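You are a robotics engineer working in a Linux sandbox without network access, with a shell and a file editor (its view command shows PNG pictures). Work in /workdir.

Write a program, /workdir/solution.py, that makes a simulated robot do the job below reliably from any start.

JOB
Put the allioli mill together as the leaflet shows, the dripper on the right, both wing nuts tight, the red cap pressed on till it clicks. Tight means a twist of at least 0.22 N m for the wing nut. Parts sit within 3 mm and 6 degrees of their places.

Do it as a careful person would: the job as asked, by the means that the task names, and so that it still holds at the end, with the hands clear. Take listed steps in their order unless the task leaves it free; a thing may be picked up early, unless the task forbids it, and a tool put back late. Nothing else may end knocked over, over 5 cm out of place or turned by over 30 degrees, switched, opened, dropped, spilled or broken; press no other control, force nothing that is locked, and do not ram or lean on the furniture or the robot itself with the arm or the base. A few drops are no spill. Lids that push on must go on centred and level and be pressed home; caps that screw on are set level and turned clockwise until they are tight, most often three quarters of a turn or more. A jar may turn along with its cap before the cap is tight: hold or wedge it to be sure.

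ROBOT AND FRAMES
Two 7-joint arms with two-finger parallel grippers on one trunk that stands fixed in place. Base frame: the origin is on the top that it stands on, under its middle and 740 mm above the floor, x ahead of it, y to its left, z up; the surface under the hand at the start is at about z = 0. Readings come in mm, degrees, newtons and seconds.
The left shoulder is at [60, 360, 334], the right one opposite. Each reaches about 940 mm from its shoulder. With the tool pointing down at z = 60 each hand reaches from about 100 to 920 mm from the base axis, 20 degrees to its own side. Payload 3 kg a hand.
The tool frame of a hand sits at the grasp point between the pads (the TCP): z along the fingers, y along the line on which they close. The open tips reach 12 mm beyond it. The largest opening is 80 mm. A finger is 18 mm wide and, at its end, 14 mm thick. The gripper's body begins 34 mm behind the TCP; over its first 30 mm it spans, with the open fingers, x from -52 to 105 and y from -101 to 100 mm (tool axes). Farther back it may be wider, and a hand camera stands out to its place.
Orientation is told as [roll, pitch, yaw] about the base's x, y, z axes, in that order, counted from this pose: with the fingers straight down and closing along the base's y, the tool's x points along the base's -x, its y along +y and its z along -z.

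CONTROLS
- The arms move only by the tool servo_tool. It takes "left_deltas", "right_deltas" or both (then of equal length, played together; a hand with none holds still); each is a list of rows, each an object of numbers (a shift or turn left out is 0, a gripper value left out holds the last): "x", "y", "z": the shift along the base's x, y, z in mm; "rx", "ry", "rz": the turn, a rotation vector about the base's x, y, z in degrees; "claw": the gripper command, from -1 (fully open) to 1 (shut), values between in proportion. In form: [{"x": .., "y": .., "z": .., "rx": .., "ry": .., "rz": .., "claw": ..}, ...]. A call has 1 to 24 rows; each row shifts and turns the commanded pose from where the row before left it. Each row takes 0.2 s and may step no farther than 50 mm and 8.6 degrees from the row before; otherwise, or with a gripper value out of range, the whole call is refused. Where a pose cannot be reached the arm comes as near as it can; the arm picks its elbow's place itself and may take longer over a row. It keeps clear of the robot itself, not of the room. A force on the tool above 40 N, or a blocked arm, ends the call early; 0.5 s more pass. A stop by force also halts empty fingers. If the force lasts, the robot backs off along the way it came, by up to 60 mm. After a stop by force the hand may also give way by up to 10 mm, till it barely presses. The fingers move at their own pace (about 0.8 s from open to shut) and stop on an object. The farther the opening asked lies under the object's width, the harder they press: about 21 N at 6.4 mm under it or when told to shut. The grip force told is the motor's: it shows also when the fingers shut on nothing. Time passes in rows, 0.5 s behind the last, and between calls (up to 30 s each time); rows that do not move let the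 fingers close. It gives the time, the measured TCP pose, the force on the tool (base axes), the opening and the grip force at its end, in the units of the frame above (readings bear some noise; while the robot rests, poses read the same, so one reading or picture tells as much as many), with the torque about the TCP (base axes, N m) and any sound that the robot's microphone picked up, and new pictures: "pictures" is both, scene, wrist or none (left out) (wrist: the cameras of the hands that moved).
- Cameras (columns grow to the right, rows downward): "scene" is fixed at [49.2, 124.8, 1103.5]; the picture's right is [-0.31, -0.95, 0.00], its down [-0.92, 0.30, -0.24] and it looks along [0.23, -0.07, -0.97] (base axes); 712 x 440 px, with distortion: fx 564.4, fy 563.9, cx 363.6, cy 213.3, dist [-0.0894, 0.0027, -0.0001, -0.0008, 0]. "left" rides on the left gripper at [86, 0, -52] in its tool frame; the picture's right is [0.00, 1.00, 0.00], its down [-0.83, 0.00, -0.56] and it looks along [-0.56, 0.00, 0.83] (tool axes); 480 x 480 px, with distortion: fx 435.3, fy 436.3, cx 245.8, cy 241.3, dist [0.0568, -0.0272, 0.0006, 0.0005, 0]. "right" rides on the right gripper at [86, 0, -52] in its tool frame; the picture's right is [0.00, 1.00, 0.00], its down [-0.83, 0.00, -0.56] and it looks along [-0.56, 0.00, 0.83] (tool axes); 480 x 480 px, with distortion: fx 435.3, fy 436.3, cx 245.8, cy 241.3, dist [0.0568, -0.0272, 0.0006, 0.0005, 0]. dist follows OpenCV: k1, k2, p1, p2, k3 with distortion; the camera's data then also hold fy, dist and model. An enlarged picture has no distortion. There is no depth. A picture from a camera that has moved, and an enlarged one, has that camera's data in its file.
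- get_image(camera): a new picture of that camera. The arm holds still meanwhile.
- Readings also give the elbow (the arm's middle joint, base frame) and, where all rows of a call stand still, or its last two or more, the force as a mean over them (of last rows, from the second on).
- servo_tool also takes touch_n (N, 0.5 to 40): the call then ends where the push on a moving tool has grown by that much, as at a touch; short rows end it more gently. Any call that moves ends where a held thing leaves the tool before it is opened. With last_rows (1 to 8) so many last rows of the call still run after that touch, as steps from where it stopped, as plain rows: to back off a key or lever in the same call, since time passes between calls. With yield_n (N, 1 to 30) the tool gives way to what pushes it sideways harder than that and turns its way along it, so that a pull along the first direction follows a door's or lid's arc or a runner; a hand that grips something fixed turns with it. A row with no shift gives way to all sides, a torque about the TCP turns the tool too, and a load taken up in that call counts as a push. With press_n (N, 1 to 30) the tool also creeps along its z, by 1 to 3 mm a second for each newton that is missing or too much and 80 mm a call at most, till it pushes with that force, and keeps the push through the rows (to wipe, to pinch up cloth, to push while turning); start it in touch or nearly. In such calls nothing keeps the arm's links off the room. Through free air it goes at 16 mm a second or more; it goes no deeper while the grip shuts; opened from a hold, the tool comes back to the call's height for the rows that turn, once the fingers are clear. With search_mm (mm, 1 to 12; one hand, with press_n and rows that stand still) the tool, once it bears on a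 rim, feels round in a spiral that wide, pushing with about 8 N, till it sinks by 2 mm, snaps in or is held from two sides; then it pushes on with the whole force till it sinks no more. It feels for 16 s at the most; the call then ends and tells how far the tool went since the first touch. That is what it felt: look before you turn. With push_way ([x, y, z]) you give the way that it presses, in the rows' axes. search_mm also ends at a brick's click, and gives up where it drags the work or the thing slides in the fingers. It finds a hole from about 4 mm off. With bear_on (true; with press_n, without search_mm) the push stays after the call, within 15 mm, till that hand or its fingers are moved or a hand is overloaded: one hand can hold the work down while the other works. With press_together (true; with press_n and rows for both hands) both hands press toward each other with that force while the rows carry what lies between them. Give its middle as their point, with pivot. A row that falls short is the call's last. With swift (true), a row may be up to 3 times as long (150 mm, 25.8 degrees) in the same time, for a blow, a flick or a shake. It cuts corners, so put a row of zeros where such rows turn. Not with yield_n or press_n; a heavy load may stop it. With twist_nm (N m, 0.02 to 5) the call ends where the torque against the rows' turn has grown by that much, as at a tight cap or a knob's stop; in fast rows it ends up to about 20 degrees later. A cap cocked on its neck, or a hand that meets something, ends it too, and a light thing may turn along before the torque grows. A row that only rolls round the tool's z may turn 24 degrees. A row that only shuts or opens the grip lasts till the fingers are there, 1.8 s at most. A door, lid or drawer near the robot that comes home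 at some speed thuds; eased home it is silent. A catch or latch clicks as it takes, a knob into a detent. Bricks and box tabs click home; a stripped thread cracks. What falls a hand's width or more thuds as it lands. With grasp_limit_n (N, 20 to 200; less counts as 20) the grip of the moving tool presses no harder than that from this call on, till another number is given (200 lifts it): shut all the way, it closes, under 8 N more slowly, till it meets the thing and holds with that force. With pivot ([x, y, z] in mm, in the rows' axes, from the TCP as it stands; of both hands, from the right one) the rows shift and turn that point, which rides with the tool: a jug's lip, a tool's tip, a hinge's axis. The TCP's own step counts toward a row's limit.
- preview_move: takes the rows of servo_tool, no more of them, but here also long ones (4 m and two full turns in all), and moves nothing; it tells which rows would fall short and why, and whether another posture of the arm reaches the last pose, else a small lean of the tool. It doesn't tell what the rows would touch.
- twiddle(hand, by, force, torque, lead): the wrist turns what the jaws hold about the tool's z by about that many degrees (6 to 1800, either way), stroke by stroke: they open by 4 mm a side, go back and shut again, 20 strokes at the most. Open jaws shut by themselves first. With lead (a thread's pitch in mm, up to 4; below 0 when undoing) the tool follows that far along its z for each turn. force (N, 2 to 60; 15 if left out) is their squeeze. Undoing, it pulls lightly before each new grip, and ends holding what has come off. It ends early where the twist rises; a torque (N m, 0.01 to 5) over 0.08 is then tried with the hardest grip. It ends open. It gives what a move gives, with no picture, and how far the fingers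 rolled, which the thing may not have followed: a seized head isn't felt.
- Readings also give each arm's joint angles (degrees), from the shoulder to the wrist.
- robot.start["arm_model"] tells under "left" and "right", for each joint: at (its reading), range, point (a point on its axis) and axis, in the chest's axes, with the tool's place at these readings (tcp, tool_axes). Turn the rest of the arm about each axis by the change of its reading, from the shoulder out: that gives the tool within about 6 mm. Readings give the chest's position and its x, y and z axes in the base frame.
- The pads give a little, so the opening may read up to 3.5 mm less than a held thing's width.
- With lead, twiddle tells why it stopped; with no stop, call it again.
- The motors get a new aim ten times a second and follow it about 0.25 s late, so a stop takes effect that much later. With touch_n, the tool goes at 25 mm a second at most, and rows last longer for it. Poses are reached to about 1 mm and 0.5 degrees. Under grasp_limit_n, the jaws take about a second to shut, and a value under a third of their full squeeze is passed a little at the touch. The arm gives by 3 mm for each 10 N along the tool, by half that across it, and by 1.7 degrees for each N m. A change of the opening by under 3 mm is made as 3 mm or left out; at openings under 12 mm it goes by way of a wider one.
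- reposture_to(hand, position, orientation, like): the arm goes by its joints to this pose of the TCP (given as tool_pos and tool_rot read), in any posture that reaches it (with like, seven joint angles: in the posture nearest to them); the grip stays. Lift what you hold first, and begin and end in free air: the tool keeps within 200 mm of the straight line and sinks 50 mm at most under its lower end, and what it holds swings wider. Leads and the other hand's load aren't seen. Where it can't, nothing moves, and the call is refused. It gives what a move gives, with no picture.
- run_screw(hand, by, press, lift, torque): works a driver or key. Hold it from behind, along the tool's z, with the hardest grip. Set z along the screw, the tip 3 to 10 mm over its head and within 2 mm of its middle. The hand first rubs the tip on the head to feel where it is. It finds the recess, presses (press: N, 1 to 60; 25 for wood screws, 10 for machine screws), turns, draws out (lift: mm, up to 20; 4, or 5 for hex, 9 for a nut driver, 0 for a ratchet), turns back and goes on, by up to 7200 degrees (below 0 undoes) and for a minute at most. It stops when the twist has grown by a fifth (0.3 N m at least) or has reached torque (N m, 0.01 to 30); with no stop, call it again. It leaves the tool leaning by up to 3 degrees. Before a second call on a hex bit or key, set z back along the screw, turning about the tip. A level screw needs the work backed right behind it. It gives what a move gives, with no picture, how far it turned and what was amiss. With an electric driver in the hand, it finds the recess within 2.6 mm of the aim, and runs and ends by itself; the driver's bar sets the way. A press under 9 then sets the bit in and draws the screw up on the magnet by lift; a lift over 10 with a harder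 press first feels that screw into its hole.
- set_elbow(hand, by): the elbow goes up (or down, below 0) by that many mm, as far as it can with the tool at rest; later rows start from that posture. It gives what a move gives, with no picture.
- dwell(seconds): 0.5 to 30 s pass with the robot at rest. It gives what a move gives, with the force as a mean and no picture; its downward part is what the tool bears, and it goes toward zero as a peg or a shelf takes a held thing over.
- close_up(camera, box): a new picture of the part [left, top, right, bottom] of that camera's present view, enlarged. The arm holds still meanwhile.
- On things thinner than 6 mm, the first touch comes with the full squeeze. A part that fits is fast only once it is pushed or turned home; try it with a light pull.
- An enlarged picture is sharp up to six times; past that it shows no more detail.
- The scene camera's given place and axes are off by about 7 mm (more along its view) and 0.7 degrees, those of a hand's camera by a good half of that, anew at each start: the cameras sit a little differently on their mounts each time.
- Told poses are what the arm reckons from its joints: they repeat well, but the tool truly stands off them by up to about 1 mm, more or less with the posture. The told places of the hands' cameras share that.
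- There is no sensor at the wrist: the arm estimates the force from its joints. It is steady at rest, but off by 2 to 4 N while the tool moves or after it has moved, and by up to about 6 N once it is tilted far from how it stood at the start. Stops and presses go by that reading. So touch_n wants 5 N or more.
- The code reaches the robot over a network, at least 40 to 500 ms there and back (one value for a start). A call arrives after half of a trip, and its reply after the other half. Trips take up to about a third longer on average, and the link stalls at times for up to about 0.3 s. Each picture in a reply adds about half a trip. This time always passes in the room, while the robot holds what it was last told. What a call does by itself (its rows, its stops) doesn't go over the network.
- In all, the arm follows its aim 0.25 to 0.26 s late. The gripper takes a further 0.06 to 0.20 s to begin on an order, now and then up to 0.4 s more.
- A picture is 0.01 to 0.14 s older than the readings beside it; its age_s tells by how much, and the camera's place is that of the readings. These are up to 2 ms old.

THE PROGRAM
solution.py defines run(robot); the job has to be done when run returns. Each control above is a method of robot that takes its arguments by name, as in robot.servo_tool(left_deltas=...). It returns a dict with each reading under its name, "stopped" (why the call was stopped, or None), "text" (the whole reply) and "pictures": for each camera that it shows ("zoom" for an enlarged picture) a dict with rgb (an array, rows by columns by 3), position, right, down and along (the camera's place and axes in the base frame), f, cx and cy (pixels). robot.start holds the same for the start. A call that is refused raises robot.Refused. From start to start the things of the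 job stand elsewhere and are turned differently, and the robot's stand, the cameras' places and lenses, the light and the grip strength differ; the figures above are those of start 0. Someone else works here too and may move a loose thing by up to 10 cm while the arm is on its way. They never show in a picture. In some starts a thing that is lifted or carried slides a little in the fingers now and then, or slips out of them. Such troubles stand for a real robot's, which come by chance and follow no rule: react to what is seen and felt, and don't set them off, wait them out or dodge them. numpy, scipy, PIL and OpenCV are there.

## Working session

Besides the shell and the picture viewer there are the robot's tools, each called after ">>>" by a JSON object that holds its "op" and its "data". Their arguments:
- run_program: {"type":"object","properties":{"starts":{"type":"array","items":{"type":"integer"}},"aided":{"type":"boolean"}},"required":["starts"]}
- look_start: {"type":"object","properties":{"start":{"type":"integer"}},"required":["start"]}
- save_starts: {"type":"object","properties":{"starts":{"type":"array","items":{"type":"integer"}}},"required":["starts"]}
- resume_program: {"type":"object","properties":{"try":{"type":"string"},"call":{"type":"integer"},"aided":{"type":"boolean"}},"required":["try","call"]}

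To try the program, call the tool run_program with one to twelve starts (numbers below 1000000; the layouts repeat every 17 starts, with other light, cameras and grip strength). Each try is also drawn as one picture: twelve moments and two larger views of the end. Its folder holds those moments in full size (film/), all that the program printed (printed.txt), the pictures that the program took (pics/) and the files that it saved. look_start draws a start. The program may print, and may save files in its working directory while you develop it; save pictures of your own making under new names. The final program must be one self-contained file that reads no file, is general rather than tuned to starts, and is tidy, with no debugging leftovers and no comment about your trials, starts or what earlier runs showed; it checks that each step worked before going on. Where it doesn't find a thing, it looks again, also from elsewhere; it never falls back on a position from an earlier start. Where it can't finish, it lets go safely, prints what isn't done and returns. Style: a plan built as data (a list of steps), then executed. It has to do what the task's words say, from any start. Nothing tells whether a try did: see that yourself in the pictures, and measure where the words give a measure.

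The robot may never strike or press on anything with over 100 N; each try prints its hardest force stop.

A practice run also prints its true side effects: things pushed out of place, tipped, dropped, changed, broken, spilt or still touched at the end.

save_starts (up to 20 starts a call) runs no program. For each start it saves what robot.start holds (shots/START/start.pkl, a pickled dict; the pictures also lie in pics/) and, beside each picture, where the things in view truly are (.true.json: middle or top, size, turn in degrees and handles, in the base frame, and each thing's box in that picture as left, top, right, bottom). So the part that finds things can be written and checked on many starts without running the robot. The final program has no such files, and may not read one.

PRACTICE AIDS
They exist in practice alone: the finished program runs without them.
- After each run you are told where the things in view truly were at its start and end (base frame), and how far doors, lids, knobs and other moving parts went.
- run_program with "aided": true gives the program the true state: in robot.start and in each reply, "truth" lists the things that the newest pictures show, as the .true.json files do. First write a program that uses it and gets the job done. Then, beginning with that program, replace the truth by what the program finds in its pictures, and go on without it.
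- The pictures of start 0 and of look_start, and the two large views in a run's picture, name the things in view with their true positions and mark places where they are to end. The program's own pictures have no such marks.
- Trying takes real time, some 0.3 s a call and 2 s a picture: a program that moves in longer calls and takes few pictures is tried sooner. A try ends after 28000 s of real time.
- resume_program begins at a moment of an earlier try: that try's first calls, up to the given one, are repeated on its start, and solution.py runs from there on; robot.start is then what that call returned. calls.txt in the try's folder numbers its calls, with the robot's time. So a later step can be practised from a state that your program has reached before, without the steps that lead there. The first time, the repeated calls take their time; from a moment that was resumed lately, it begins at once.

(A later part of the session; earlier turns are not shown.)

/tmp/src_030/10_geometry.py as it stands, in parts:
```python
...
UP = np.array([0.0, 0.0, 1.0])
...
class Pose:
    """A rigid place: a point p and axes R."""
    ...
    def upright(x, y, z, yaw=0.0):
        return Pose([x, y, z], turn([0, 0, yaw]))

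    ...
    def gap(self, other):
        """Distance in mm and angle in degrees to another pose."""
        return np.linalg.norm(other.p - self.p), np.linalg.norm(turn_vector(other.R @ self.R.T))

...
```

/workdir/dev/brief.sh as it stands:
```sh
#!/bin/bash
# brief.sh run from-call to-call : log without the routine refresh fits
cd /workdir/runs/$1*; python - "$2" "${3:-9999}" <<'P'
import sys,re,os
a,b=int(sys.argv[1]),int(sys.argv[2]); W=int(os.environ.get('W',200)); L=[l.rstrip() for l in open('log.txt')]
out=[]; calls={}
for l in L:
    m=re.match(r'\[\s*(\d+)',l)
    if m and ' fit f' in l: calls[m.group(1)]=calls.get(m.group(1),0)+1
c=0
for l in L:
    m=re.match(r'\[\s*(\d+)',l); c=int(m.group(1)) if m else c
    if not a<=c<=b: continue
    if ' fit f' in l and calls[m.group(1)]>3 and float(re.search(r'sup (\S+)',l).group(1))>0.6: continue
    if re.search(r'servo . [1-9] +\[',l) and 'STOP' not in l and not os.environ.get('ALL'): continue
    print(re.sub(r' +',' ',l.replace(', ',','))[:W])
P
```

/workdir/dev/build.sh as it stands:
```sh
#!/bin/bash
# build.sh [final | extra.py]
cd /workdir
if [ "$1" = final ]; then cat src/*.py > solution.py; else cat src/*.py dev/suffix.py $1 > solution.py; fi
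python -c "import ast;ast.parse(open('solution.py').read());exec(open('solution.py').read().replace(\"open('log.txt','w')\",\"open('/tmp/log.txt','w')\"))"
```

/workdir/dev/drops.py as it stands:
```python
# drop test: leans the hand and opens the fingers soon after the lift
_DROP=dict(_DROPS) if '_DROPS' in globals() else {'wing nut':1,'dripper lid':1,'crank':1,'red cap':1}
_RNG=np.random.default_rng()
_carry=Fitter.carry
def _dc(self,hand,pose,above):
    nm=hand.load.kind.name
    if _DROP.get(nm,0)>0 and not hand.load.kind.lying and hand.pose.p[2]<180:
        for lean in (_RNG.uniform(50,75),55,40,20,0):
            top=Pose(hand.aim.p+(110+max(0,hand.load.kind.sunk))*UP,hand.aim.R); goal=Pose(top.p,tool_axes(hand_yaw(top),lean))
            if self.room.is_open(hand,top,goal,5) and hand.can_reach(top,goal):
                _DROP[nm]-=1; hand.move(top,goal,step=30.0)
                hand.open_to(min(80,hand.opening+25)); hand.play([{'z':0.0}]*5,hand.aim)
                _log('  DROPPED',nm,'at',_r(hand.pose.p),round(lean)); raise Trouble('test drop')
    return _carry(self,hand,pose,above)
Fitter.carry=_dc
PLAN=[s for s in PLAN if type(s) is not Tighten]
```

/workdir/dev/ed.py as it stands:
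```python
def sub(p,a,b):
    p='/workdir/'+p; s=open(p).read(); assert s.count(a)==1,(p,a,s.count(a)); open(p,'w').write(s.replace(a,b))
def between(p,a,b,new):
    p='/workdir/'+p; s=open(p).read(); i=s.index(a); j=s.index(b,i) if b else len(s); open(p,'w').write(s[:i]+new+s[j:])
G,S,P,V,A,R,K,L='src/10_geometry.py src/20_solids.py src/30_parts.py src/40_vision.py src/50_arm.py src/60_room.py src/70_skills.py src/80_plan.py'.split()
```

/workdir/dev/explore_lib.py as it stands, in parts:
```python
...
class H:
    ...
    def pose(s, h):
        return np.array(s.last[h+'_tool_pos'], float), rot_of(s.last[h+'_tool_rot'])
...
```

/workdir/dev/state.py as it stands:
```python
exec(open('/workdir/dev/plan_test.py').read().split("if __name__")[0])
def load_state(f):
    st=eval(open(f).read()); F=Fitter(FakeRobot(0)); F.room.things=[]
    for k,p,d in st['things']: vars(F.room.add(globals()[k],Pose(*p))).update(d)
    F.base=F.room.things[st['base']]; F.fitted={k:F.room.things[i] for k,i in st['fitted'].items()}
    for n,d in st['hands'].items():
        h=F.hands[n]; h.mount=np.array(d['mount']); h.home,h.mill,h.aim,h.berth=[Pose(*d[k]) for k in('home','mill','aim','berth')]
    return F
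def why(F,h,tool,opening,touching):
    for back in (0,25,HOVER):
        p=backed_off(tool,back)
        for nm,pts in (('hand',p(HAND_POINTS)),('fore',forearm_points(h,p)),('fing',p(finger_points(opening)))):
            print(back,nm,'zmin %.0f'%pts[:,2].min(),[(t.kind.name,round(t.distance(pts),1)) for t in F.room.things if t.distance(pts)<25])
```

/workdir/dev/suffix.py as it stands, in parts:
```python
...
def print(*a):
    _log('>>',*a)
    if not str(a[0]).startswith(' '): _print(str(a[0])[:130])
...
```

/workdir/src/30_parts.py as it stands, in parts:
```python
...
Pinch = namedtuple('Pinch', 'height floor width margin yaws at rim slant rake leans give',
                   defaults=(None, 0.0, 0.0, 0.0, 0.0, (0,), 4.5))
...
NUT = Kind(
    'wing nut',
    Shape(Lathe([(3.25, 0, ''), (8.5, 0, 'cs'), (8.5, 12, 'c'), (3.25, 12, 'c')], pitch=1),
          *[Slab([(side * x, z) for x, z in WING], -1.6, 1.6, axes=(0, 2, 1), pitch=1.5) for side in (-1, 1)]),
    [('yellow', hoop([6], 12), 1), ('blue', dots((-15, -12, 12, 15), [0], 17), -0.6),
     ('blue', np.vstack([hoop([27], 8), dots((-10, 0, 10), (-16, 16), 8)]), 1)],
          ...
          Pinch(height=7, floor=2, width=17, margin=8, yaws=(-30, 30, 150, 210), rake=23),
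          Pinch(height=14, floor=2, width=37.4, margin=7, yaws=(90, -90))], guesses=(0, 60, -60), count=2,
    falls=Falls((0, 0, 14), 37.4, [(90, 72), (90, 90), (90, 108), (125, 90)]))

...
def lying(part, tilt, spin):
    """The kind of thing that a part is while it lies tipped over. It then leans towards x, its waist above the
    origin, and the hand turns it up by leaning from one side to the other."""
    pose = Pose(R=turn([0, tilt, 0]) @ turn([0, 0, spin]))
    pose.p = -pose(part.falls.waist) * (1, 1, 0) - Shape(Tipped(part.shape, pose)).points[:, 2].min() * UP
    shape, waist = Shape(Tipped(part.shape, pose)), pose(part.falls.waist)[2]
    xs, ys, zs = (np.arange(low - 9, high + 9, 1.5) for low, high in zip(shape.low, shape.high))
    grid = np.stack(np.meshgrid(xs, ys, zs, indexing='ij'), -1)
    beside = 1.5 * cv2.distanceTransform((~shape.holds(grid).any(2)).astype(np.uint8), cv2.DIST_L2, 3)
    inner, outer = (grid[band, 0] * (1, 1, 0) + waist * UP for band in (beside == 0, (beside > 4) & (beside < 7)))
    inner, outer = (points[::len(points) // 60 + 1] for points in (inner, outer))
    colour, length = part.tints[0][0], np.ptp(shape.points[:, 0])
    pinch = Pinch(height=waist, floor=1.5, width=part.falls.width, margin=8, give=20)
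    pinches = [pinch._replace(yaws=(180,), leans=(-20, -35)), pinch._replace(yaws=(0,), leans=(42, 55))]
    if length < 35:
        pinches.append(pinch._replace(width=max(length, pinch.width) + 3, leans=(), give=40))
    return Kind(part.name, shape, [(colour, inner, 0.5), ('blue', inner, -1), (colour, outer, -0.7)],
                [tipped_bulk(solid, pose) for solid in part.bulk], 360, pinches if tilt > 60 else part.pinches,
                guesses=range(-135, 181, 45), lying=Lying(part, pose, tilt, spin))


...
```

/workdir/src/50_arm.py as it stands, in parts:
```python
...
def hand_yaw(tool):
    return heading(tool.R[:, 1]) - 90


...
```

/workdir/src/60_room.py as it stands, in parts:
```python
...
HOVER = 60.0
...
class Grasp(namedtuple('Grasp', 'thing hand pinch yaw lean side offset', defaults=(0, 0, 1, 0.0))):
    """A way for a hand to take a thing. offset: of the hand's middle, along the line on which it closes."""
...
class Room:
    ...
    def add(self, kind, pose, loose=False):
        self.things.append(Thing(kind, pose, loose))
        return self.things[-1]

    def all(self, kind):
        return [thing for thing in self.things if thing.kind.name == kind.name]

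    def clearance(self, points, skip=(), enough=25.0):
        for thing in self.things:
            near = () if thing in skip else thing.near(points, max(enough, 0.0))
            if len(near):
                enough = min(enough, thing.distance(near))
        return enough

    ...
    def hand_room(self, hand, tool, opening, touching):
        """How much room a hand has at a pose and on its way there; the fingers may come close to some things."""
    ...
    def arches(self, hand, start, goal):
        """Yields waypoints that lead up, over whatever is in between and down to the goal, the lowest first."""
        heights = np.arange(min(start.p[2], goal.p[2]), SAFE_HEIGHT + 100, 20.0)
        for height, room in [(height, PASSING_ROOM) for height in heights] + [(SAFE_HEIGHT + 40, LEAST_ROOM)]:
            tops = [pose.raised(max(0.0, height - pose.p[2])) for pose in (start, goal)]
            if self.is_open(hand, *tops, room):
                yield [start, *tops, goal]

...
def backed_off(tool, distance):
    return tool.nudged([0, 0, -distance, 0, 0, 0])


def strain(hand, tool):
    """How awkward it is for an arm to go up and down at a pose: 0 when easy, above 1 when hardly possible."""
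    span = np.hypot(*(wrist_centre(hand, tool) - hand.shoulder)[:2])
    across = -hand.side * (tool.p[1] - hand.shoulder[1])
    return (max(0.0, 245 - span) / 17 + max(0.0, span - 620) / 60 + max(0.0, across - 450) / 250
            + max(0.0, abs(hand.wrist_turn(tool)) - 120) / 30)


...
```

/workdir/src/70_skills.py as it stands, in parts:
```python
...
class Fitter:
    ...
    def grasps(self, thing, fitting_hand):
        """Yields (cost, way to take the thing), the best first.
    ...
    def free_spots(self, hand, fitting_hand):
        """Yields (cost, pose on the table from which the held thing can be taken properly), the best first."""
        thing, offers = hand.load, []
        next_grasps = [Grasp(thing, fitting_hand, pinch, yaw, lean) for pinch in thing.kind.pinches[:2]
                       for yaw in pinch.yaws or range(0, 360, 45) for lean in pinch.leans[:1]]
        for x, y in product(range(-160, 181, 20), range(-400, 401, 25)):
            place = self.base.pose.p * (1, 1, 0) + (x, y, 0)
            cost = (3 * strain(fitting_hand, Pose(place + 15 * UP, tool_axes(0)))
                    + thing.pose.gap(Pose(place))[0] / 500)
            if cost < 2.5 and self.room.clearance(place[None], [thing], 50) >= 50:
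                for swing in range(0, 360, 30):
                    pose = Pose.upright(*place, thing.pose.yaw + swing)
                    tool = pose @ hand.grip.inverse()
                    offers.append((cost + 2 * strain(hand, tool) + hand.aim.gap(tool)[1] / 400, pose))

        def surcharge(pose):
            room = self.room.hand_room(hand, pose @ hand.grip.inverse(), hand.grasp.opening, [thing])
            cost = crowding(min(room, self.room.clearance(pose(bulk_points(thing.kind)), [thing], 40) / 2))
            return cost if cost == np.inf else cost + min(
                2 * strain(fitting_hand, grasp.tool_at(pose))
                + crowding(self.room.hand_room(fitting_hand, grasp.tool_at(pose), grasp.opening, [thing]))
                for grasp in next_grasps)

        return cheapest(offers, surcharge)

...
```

```bash
cd /workdir && W=220 ALL=1 dev/brief.sh 035_start135 261 267; grep -h "left the tool" runs/0[0-3]*/log.txt | grep servo | cut -c1-150; cd runs/035_start135; ls; cat calls.txt | tail -32 | head -12 | cut -c1-200
```

```text
[261 428] servo r 9 {'touch_n': 8.0} [344.6,177.9,16.0] [0.1,-19.8,-164.6] F [-1.2,0.6,-0.5] Mz -0.04 op 51.6 [50,46,10,99,8,51,-143]
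[262 428] fit f031 x p [345.6,178.1,-0.9] yaw 14.8 tilt 2.5 d [0.2,0.1,0.2] [2.1,0.3,-0.5] sup 0.81 n 199
[263 430] servo r 1 [345.6,178.0,16.0] [0.1,-20.3,-165.2] F [-3.2,-1.2,-1.8] Mz -0.04 op 51.6
[264 430] servo r 1 [345.6,178.0,16.0] [0.1,-20.3,-165.2] F [-3.1,-1.3,-1.8] Mz -0.06 op 35.6
[265 432] servo r 3 [345.4,178.2,28.1] [0.1,-20.3,-165.1] F [-2.4,-1.8,-0.2] Mz -0.12 op 35.6
[267 436] servo r 24 [354.7,138.5,228.1] [-0.1,-16.2,-179.7] F [-2.0,-1.2,-0.7] Mz -0.06 op 0.0 [46,17,10,111,12,62,-131] STOP heard: thud | stopped in row 10 (right hand): the held thing left the tool; the commanded pos
[267 436] >> right wing nut: the right hand was stopped: stopped in row 10 (right hand): the held thing left the tool; the commanded pose is now the measured one
[267 436] RECOVER; last text: ['stopped in row 10 (right hand): the held thing left the tool; the commanded pose is now the measured one']
[169   329]     servo r 20 {'twist_nm': 0.42} [301.0, 84.8, 137.2] [0.1, 0.0, 170.0] F [0.0, -2.3, 0.5] Mz -0.02 op 19.1 [4, 21, 55, 135, -30, 36, -87
[152   274]     servo r 20 {'twist_nm': 0.45} [300.2, 185.4, 137.0] [0.0, 0.0, 9.4] F [0.6, -1.1, 0.3] Mz -0.14 op 20.5 [40, 26, 27, 117, -18, 41, 69]
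[206   415]     servo r 20 {'twist_nm': 0.45} [300.2, 14.8, 137.3] [0.0, 0.2, 131.7] F [-1.4, 0.5, 2.5] Mz 0.11 op 19.9 [10, 6, 46, 148, -9, 29, -68] 
[251   579]     servo r 20 {'twist_nm': 0.45} [299.0, -83.7, 136.6] [0.0, -0.1, 89.4] F [-0.2, -0.1, 1.4] Mz 0.18 op 20.9 [-76, 13, 120, 162, -25, 27,
[166   344]     servo r 20 {'twist_nm': 0.45} [298.8, 85.2, 136.2] [-0.2, -0.1, 135.2] F [-1.8, 0.7, -0.5] Mz 0.14 op 20.1 [16, 17, 44, 136, -21, 34, 
[199   335]     servo r 1  [300.9, 85.1, 136.9] [0.1, -0.2, 113.6] F [1.3, 0.4, 0.3] Mz 0.58 op 20.9  STOP stopped in row 1 (right hand): the held thi
[204   382]     servo r 20 {'twist_nm': 0.45} [300.0, 84.8, 136.5] [0.1, -0.3, 111.6] F [0.2, -1.9, -0.1] Mz 0.14 op 20.0 [15, 17, 45, 136, -21, 34, -
[192   431]     servo r 1  [300.1, 84.6, 137.2] [0.1, -0.2, 76.0] F [1.7, -0.9, -0.9] Mz 0.55 op 19.0  STOP stopped in row 1 (right hand): the held th
[270   648]     servo r 20 {'twist_nm': 0.45} [299.9, -85.1, 136.3] [0.0, 0.2, 99.7] F [-1.0, -0.4, 0.7] Mz 0.35 op 19.5 [33, -8, 17, 162, 5, 25, -54]
[184   331]     servo l 12  [380.6, -151.1, 125.7] [-0.1, -0.2, -176.5] F [0.2, 0.6, 0.5] Mz -0.05 op 0.0 [6, 43, 55, 113, -46, 50, -90] STOP heard: t
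[269   582]     servo r 20 {'twist_nm': 0.45} [301.4, -84.7, 136.7] [0.3, 0.0, 146.2] F [1.2, 0.7, 0.0] Mz 0.4 op 19.1 [50, -7, -1, 162, 0, 25, -97] S
[247   468]     servo r 20 {'twist_nm': 0.45} [300.9, -85.1, 136.9] [0.2, 0.0, 120.6] F [0.0, -0.1, -0.4] Mz 0.39 op 19.9 [44, -7, 5, 162, 2, 25, -73]
[283   548]     servo r 20 {'twist_nm': 0.45} [299.2, -83.6, 136.5] [0.1, 0.1, 83.0] F [0.6, -0.5, 1.4] Mz 0.14 op 20.7 [54, -7, -6, 162, -2, 25, -33]
[248   476]     servo r 20 {'twist_nm': 0.45} [300.7, -85.3, 136.4] [0.1, 0.0, 112.7] F [-2.1, 4.1, -0.1] Mz 0.69 op 20.2 [42, -7, 7, 162, 2, 25, -66]
[163   286]     servo r 20 {'twist_nm': 0.45} [299.6, 85.2, 136.6] [-0.2, -0.2, 102.5] F [0.4, 0.4, 2.9] Mz 0.27 op 19.9 [27, 14, 33, 136, -15, 32, -3
[244   471]     servo r 20 {'twist_nm': 0.45} [299.0, -84.4, 137.3] [0.0, 0.1, 108.3] F [0.6, 0.8, 3.7] Mz 0.39 op 20.2 [45, -8, 5, 163, 1, 25, -60] S
[190   333]     servo r 20 {'twist_nm': 0.45} [300.1, 86.0, 137.3] [0.1, 0.0, 139.6] F [0.5, -0.8, -1.0] Mz 0.52 op 19.1 [26, 14, 34, 136, -15, 33, -6
[278   538]     servo r 20 {'twist_nm': 0.45} [300.8, -85.9, 136.2] [0.4, 0.3, 97.0] F [-1.9, -2.8, -0.8] Mz 0.05 op 22.0 [20, -8, 32, 162, 10, 26, -5
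[184   320]     servo r 1  [299.7, 184.0, 137.0] [-0.1, -0.1, 45.5] F [1.3, 0.2, 0.2] Mz 0.01 op 21.4  STOP stopped in row 1 (right hand): the held th
[270   513]     servo r 20 {'twist_nm': 0.45} [299.7, 15.0, 136.4] [-0.2, -0.1, 121.2] F [0.7, -1.1, 1.6] Mz 0.18 op 19.5 [25, 5, 32, 148, -5, 28, -60
[183   320]     servo r 20 {'twist_nm': 0.45} [300.6, 84.6, 136.7] [0.0, -0.1, 85.2] F [-0.9, 0.1, -0.4] Mz 0.35 op 20.8 [30, 14, 31, 136, -13, 32, -1
[266   500]     servo r 20 {'twist_nm': 0.45} [299.5, -84.3, 136.6] [-0.1, -0.1, 84.8] F [-0.3, -0.5, 1.5] Mz 0.18 op 20.9 [35, -8, 15, 163, 5, 25, -3
[179   295]     servo r 20 {'twist_nm': 0.45} [300.8, 84.8, 136.6] [0.0, -0.1, 151.2] F [-0.7, -1.8, -0.1] Mz 0.12 op 18.8 [-1, 26, 61, 134, -37, 39, 
[190   306]     servo r 1  [300.6, 84.7, 137.0] [-0.1, -0.2, 107.5] F [-2.4, -2.8, -1.3] Mz 0.05 op 21.6  STOP stopped in row 1 (right hand): the held
[212   337]     servo l 24  [235.3, -178.8, 134.7] [0.1, 0.2, -81.9] F [-0.8, 0.5, 0.1] Mz -0.12 op 0.0 [40, 24, 32, 123, -20, 38, 4] STOP stopped in 
[214   338]     servo l 24  [235.0, -178.1, 135.3] [-0.2, -0.2, -81.9] F [0.3, 1.0, -2.0] Mz -0.03 op 0.0 [40, 23, 32, 124, -20, 38, 3] STOP stopped i
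[267   436]     servo r 24  [354.7, 138.5, 228.1] [-0.1, -16.2, -179.7] F [-2.0, -1.2, -0.7] Mz -0.06 op 0.0 [46, 17, 10, 111, 12, 62, -131] STOP hear
calls.txt
f001.pkl
f001_HOLDER.jpg
f002.pkl
f002_BEATER.jpg
f003.pkl
f003_CRANK.jpg
f004.pkl
f004_NUT.jpg
f005.pkl
f005_CAP.jpg
f006.pkl
f006_NUT.jpg
f007.pkl
f007_NUT.jpg
f008.pkl
f008_NUT.jpg
f009.pkl
f009_NUT.jpg
f010.pkl
f010_HOLDER.jpg
f011.pkl
f011_BEATER.jpg
f012.pkl
f012_CRANK.jpg
f013.pkl
f013_CAP.jpg
f016.pkl
f016_x.jpg
f017.pkl
f017_x.jpg
f018.pkl
f018_x.jpg
f019.pkl
f019_x.jpg
f020.pkl
f020_HOLDER.jpg
f021.pkl
f021_BEATER.jpg
f022.pkl
f022_CRANK.jpg
f023.pkl
f023_CAP.jpg
f028.pkl
f028_x.jpg
f029.pkl
f029_x.jpg
f030.pkl
f030_x.jpg
f031.pkl
f031_x.jpg
f032.pkl
f032_HOLDER.jpg
f033.pkl
f033_BEATER.jpg
f034.pkl
f034_DRIPPER.jpg
f035.pkl
f035_CRANK.jpg
f036.pkl
f036_CAP.jpg
f041.pkl
f041_HOLDER.jpg
f042.pkl
f042_BEATER.jpg
f043.pkl
f043_DRIPPER.jpg
f044.pkl
f044_CRANK.jpg
f045.pkl
f045_CAP.jpg
f046.pkl
f046_HOLDER.jpg
f047.pkl
f047_BEATER.jpg
f048.pkl
f048_DRIPPER.jpg
f049.pkl
f049_CRANK.jpg
f050.pkl
f050_CAP.jpg
f051.pkl
f051_HOLDER.jpg
f052.pkl
f052_BEATER.jpg
f053.pkl
f053_DRIPPER.jpg
f054.pkl
f054_CRANK.jpg
f055.pkl
f055_CAP.jpg
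f056.pkl
f056_HOLDER.jpg
f057.pkl
f057_BEATER.jpg
f058.pkl
f058_DRIPPER.jpg
f059.pkl
f059_CRANK.jpg
f060.pkl
f060_CAP.jpg
film
film.png
i014.jpg
i014.pkl
i015.jpg
i015.pkl
i024.jpg
i024.pkl
i025.pkl
i026.jpg
i026.pkl
i027.jpg
i027.pkl
i037.jpg
i037.pkl
i038.pkl
i039.jpg
i039.pkl
i040.jpg
i040.pkl
log.txt
p001.png
p002.png
p003.png
p004.png
p005.png
p006.png
p007.png
p008.png
p009.png
p010.png
p011.png
p012.png
p013.png
p014.png
p015.png
p016.png
p017.png
p018.png
p019.png
p020.png
p021.png
pics
printed.txt
solution.py
state_right_wing_nut.txt
258 424.3 s servo_tool
259 424.4 s get_image
260 426.2 s servo_tool
261 428.5 s servo_tool
262 428.6 s get_image
263 429.5 s servo_tool
264 430.5 s servo_tool
265 431.6 s servo_tool
266 433.1 s preview_move
267 435.5 s servo_tool
268 436.3 s servo_tool
269 436.4 s preview_move
```

```bash
cd /workdir && cat > dev/cover.py <<'E'
exec(open('/workdir/dev/state.py').read())
from multiprocessing import Pool
def one(a):
    seed,x,y=a; rng=np.random.default_rng(seed); F=load_state(sys.argv[1]); part=globals()[sys.argv[2]]
    F.room.things=[t for t in F.room.things if not (t.kind is part and t.loose)]
    kind=KINDS[rng.integers(len(KINDS))]; pose=Pose.upright(x,y,0,rng.uniform(0,360))
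    c=F.room.clearance(pose(kind.shape.points)*(1,1,0)+3*UP)
    if c<0: return ' '
    th=F.room.add(kind,pose,True); c,g=next(F.grasps(th,F.hands['right']),(None,None))
    return 'X' if g is None or c==np.inf else str(min(9,int(c)))
part=globals()[sys.argv[2]]; KINDS=[part]*2+[lying(part,*a) for a in part.falls.attitudes]
xs=range(470,130,-20); ys=range(220,-400,-20)
with Pool(8) as p: r=p.map(one,[(i,x,y) for i,(x,y) in enumerate(product(xs,ys))])
for i,x in enumerate(xs): print(x,' '.join(r[i*len(ys):(i+1)*len(ys)]))
print('fail %.2f'%(r.count('X')/(len(r)-r.count(' '))))
E
nproc; time OMP_NUM_THREADS=1 OPENBLAS_NUM_THREADS=1 python dev/cover.py runs/034_start135/state_right_wing_nut.txt NUT
```

```text
2
470           4 2 3 3 3 3 0 3 3 2 4 X                 7 4 0 1 3 0
450           4 0 1 3 3 3 0 3 3 3 4 3                   6 3 4 3 4
430           4 1 0 3 3 3 3 0 3 3 3 4 5                 X 5 4    
410           4 4 3 1 3 3 4 1 3 0 7 4 4 4               3 3      
390 4 4       3 1 3 4 4 4 5 5 5 4 4 4 X X 4 3           5 4 4   3
370 1 1 1 4 4                           X 4 4 5 9 9 8 6 5 4 6 5 2
350 1 4 4 1 4                           X 4 4 1 5 4 5 4 4 3 3 3 4
330 4 4 1 1 2                           8 4 4 5 5 5 5 5 4 3 3 3 3
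310 4 4 4 3 8                           8 5 5 5 4 5 4 4 4 3 4 3 3
290 2 4 4 2 6 X                       X 7 4     3 5 2 5 3 3 4 3 2
270 1 4 1 3 7                           7 5 5     4 3 3 3 3 1 3 3
250 2 1 3 1 6                           5 5 3 5 3 4 4 4 2 4 4 4 1
230 3 2 2 1 4                         6 4 3 4 3 3 5 2 4 4 4 4 4 3
210 1 4 3 3 1 4 2 5 3 7 9 X X 7 3 5 5 5 3 3 4 3 3 3 3 3 4 6 6 7 6
190 4 4 4 3 4 5 5 7 4 3 5 4 X 4 4 6 5 5 4 4 4 3 5 4 4 6 6 7 7 7 5
170 1 4 3 3 2 4 2 3 3 3 4 4 4 2 3 3 4 4 3 4 4 2 5 2 5 6 7 8 9 9 8
150 3 5 4 4 4 4 4 3 5 4 7 X 8 4 2 4 1 4 3 3 4 5 4 3 5 7 9        
fail 0.03
real	0m37.288s
user	1m12.239s
sys	0m0.269s
```

```bash
cd /workdir && cat > /tmp/t.py <<'E'
exec(open('/workdir/dev/state.py').read())
F=load_state('runs/034_start135/state_right_wing_nut.txt'); h=F.hands['right']; h.aim=h.home
nut=[t for t in F.room.all(NUT) if t.loose][0]; nut.pose=Pose.upright(230.2,123.3,0,36)
for c,g in islice(F.grasps(nut,h),12):
    print('%.1f'%c,g.hand.name,NUT.pinches.index(g.pinch),round(hand_yaw(g.tool)),g[4:],len(list(islice(F.room.arches(g.hand,g.hand.aim,backed_off(g.tool,HOVER)),2))))
for hand in F.hands.values():
  for lean in (0,15,30):
    for pi,yaw in ((0,0),(0,180),(2,90),(2,-90),(1,-30),(1,150)):
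        g=Grasp(nut,hand,NUT.pinches[pi],yaw,lean); print(hand.name[0],pi,round(hand_yaw(g.tool)),lean,'s%.1f'%strain(hand,g.tool),'r%.1f'%F.room.hand_room(hand,g.tool,g.opening,[nut]),end=' | ')
    print()
E
python /tmp/t.py
```

```text
7.1 right 2 -54 (-20, 1, 0) 0
9.9 right 2 -54 (-10, 1, 0) 0
l 0 36 0 s2.9 r-25.7 | l 0 -144 0 s2.4 r-25.7 | l 2 -234 0 s2.9 r-25.9 | l 2 -54 0 s2.4 r-3.0 | l 1 6 0 s2.4 r-9.5 | l 1 -174 0 s2.4 r-9.5 | 
l 0 36 15 s2.7 r-24.4 | l 0 -144 15 s2.1 r-25.9 | l 2 -234 15 s5.9 r-19.3 | l 2 -54 15 s0.0 r-16.6 | l 1 6 15 s0.6 r-21.2 | l 1 -174 15 s3.7 r-5.7 | 
l 0 36 30 s1.8 r-25.2 | l 0 -144 30 s1.3 r-16.0 | l 2 -234 30 s8.3 r-38.5 | l 2 -54 30 s0.0 r-25.1 | l 1 6 30 s0.0 r-25.1 | l 1 -174 30 s4.5 r-33.2 | 
r 0 36 0 s0.1 r-25.7 | r 0 -144 0 s0.1 r-25.7 | r 2 -234 0 s0.1 r-25.9 | r 2 -54 0 s1.8 r-3.0 | r 1 6 0 s0.1 r-9.5 | r 1 -174 0 s0.1 r-9.5 | 
r 0 36 15 s0.1 r-24.4 | r 0 -144 15 s0.1 r-25.9 | r 2 -234 15 s0.1 r-19.3 | r 2 -54 15 s1.8 r-16.6 | r 1 6 15 s0.1 r-21.2 | r 1 -174 15 s0.1 r-5.7 | 
r 0 36 30 s0.1 r-25.2 | r 0 -144 30 s0.1 r-16.0 | r 2 -234 30 s0.1 r-3.1 | r 2 -54 30 s1.8 r-25.1 | r 1 6 30 s0.1 r-25.1 | r 1 -174 30 s0.1 r-3.1 | 
```

```bash
cd /workdir && python - <<'E'
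exec(open('dev/ed.py').read())
sub(P,"""          Pinch(height=14, floor=2, width=37.4, margin=7, yaws=(90, -90))], guesses=(0, 60, -60), count=2,
""","""          Pinch(height=14, floor=2, width=37.4, margin=7, yaws=(90, -90)),
          Pinch(height=10, floor=2, width=37.4, margin=5, rake=15, leans=(), give=30)],
    guesses=(0, 60, -60), count=2,
""")
sub(P,"+ 3, leans=(), give=40))","+ 3, rake=11, leans=(), give=40))")
sub(K,"thing.pose.gap(Pose(place))[0] / 500)\n            if cost < 2.5 and","thing.pose.gap(Pose(place))[0] / 250)\n            if cost < 3.5 and")
E
python /tmp/t.py | head -12; echo "_DROPS={'wing nut':2,'dripper lid':1,'crank':1,'red cap':1}" > /tmp/d.py; cat dev/drops.py >> /tmp/d.py; dev/build.sh /tmp/d.py
```

```text
4.5 right 3 -255 (30, 1, np.float64(0.0)) 2
5.8 right 3 90 (15, 1, np.float64(0.0)) 2
5.9 right 3 -30 (-10, 1, np.float64(0.0)) 0
6.3 right 3 -255 (15, 1, np.float64(15.0)) 0
6.3 right 3 -255 (30, 1, np.float64(7.5)) 2
6.6 right 3 -15 (-10, 1, np.float64(0.0)) 0
7.1 right 3 -15 (-10, 1, np.float64(-7.5)) 0
7.1 right 2 -54 (-20, 1, 0) 0
7.2 right 3 -75 (-10, 1, np.float64(0.0)) 1
7.2 right 3 -45 (-20, 1, np.float64(0.0)) 0
7.2 right 3 -255 (15, 1, np.float64(7.5)) 0
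7.4 right 3 90 (30, 1, np.float64(0.0)) 2
```

>>> {"op": "run_program", "data": {"starts": [127,128,129,131], "aided": true}}

```text
start 127: the program ran to its end; ended at 509 s after 267 calls; force stops 0; side effects: none; picture: runs/036_start127/film.png
truly, at the start (base frame, mm): small yellow mortar middle [320.0, 205.0, 31.0], turned -103.0 degrees; splash ring middle [245.0, 347.0, 13.0], turned -91.0 degrees; mill bridge middle [435.0, 234.0, 21.0], turned -91.0 degrees; amber oil dripper middle [417.0, -241.0, 47.0], turned -95.0 degrees; dripper lid middle [330.0, -176.0, 12.0], turned -108.0 degrees; beater middle [410.0, -325.0, 97.0], turned -95.0 degrees; green crank middle [280.0, -377.0, 20.0], turned -99.0 degrees; wing nut middle [255.0, -190.0, 11.0], turned -77.0 degrees; wing nut middle [421.0, -157.0, 11.0], turned -54.0 degrees; red hub cap middle [284.0, -267.0, 9.0], turned -109.0 degrees; allioli mill leaflet middle [612.0, 41.0, 133.0], turned -94.0 degrees; bridge rest middle [435.0, 234.0, 7.0], turned -91.0 degrees; beater holder middle [413.0, -285.0, 49.0], turned -95.0 degrees
truly, at the end (base frame, mm): small yellow mortar middle [300.0, 0.0, 49.0], turned -118.0 degrees; splash ring middle [300.0, 1.0, 86.0], turned -138.0 degrees; mill bridge middle [301.0, 0.0, 113.0], turned -90.0 degrees; amber oil dripper middle [417.0, -241.0, 47.0], turned -95.0 degrees; dripper lid middle [330.0, -176.0, 12.0], turned -108.0 degrees; beater middle [410.0, -325.0, 97.0], turned -95.0 degrees; green crank middle [280.0, -377.0, 20.0], turned -99.0 degrees; wing nut middle [420.0, -106.0, 8.0], turned 179.0 degrees; wing nut middle [471.0, -225.0, 11.0], turned 126.0 degrees; red hub cap middle [284.0, -267.0,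 9.0], turned -109.0 degrees
left wing nut: test drop
left wing nut: the wing nut is not where it was
left wing nut: test drop
left wing nut: the wing nut is not where it was
left wing nut: the wing nut is not where it was
left wing nut: the wing nut is not where it was
left wing nut: the wing nut is not where it was
gave up at the step "left wing nut"
Not done: left wing nut, right wing nut, beater, dripper, dripper lid, crank, red cap, crank to the left

start 128: the program ran to its end; ended at 474 s after 242 calls; force stops 0; side effects: none; picture: runs/036_start128/film.png
truly, at the start (base frame, mm): mill bridge middle [515.0, 276.0, 21.0], turned -57.0 degrees; amber oil dripper middle [402.0, -226.0, 47.0], turned -88.0 degrees; dripper lid middle [314.0, -263.0, 12.0], turned -92.0 degrees; beater middle [405.0, -311.0, 97.0], turned -88.0 degrees; green crank middle [315.0, -346.0, 20.0], turned -138.0 degrees; wing nut middle [237.0, -179.0, 11.0], turned -76.0 degrees; red hub cap middle [242.0, -339.0, 9.0], turned -80.0 degrees; bridge rest middle [515.0, 276.0, 7.0], turned -57.0 degrees; allioli mill leaflet middle [585.0, -91.0, 133.0], turned -82.0 degrees; beater holder middle [404.0, -271.0, 49.0], turned -88.0 degrees
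truly, at the end (base frame, mm): 
left wing nut: test drop
left wing nut: test drop
left wing nut: the wing nut is not where it was
left wing nut: the wing nut is not where it was
left wing nut: the wing nut is not where it was
left wing nut: the wing nut is not where it was
left wing nut: the wing nut is not where it was
gave up at the step "left wing nut"
Not done: left wing nut, right wing nut, beater, dripper, dripper lid, crank, red cap, crank to the left

start 129: the program ran to its end; ended at 1134 s after 687 calls; force stops 0; side effects: none; picture: runs/036_start129/film.png
truly, at the start (base frame, mm): small yellow mortar middle [241.0, 202.0, 31.0], turned -93.0 degrees; splash ring middle [381.0, 306.0, 13.0], turned -86.0 degrees; mill bridge middle [502.0, 280.0, 21.0], turned -81.0 degrees; amber oil dripper middle [411.0, -278.0, 47.0], turned -95.0 degrees; dripper lid middle [211.0, -174.0, 12.0], turned -89.0 degrees; beater middle [403.0, -363.0, 97.0], turned -95.0 degrees; green crank middle [195.0, -255.0, 20.0], turned -125.0 degrees; wing nut middle [139.0, -119.0, 11.0], turned -116.0 degrees; wing nut middle [287.0, -205.0, 11.0], turned -95.0 degrees; red hub cap middle [339.0, -193.0, 9.0], turned -127.0 degrees; beater holder middle [407.0, -323.0, 49.0], turned -95.0 degrees; bridge rest middle [502.0, 280.0, 7.0], turned -81.0 degrees; allioli mill leaflet middle [590.0, -54.0, 133.0], turned -88.0 degrees
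truly, at the end (base frame, mm): small yellow mortar middle [300.0, 0.0, 49.0], turned -109.0 degrees; splash ring middle [300.0, 0.0, 86.0], turned -131.0 degrees; mill bridge middle [300.0, 0.0, 113.0], turned -90.0 degrees; amber oil dripper middle [301.0, -35.0, 129.0], turned -66.0 degrees; dripper lid middle [300.0, -35.0, 165.0], turned 32.0 degrees; beater middle [301.0, 1.0, 119.0], turned -90.0 degrees; green crank middle [301.0, 25.0, 200.0], turned -91.0 degrees; wing nut middle [300.0, 85.0, 137.0], turned -90.0 degrees; wing nut middle [300.0, -85.0, 137.0], turned -166.0 degrees; red hub cap middle [301.0, 1.0, 200.0], turned -149.0 degrees
left wing nut: test drop
left wing nut: the wing nut is not where it was
left wing nut: the wing nut is not where it was
left wing nut: test drop
dripper lid: test drop
crank: test drop
red cap: test drop
The mill is put together.

start 131: the program ran to its end; ended at 572 s after 311 calls; force stops 0; side effects: none; picture: runs/036_start131/film.png
truly, at the start (base frame, mm): small yellow mortar middle [302.0, 191.0, 31.0], turned -81.0 degrees; splash ring middle [265.0, 369.0, 13.0], turned -84.0 degrees; mill bridge middle [427.0, 306.0, 21.0], turned -97.0 degrees; amber oil dripper middle [422.0, -126.0, 47.0], turned -108.0 degrees; dripper lid middle [303.0, -293.0, 12.0], turned -111.0 degrees; beater middle [395.0, -207.0, 97.0], turned -108.0 degrees; green crank middle [420.0, -392.0, 20.0], turned -130.0 degrees; wing nut middle [249.0, -205.0, 11.0], turned -107.0 degrees; wing nut middle [291.0, -174.0, 11.0], turned -86.0 degrees; red hub cap middle [144.0, -192.0, 9.0], turned -56.0 degrees; allioli mill leaflet middle [607.0, 83.0, 133.0], turned -91.0 degrees; beater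 holder middle [407.0, -169.0, 49.0], turned -108.0 degrees; bridge rest middle [427.0, 306.0, 7.0], turned -97.0 degrees
truly, at the end (base frame, mm): small yellow mortar middle [300.0, 0.0, 49.0], turned -98.0 degrees; splash ring middle [301.0, 0.0, 86.0], turned -159.0 degrees; mill bridge middle [300.0, 0.0, 113.0], turned -90.0 degrees; amber oil dripper middle [422.0, -126.0, 47.0], turned -108.0 degrees; dripper lid middle [303.0, -293.0, 12.0], turned -111.0 degrees; beater middle [395.0, -207.0, 97.0], turned -108.0 degrees; green crank middle [420.0, -392.0, 20.0], turned -130.0 degrees; wing nut middle [438.0, 99.0, 15.0], turned 76.0 degrees; wing nut middle [439.0, 99.0, 11.0], turned -38.0 degrees; red hub cap middle [144.0, -192.0, 9.0], turned -56.0 degrees
left wing nut: test drop
left wing nut: the wing nut is not between the fingers
left wing nut: the wing nut is not where it was
left wing nut: test drop
left wing nut: the fingers met something beside the wing nut
left wing nut: the fingers met something beside the wing nut
left wing nut: the fingers met something beside the wing nut
gave up at the step "left wing nut"
Not done: left wing nut, right wing nut, beater, dripper, dripper lid, crank, red cap, crank to the left
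```

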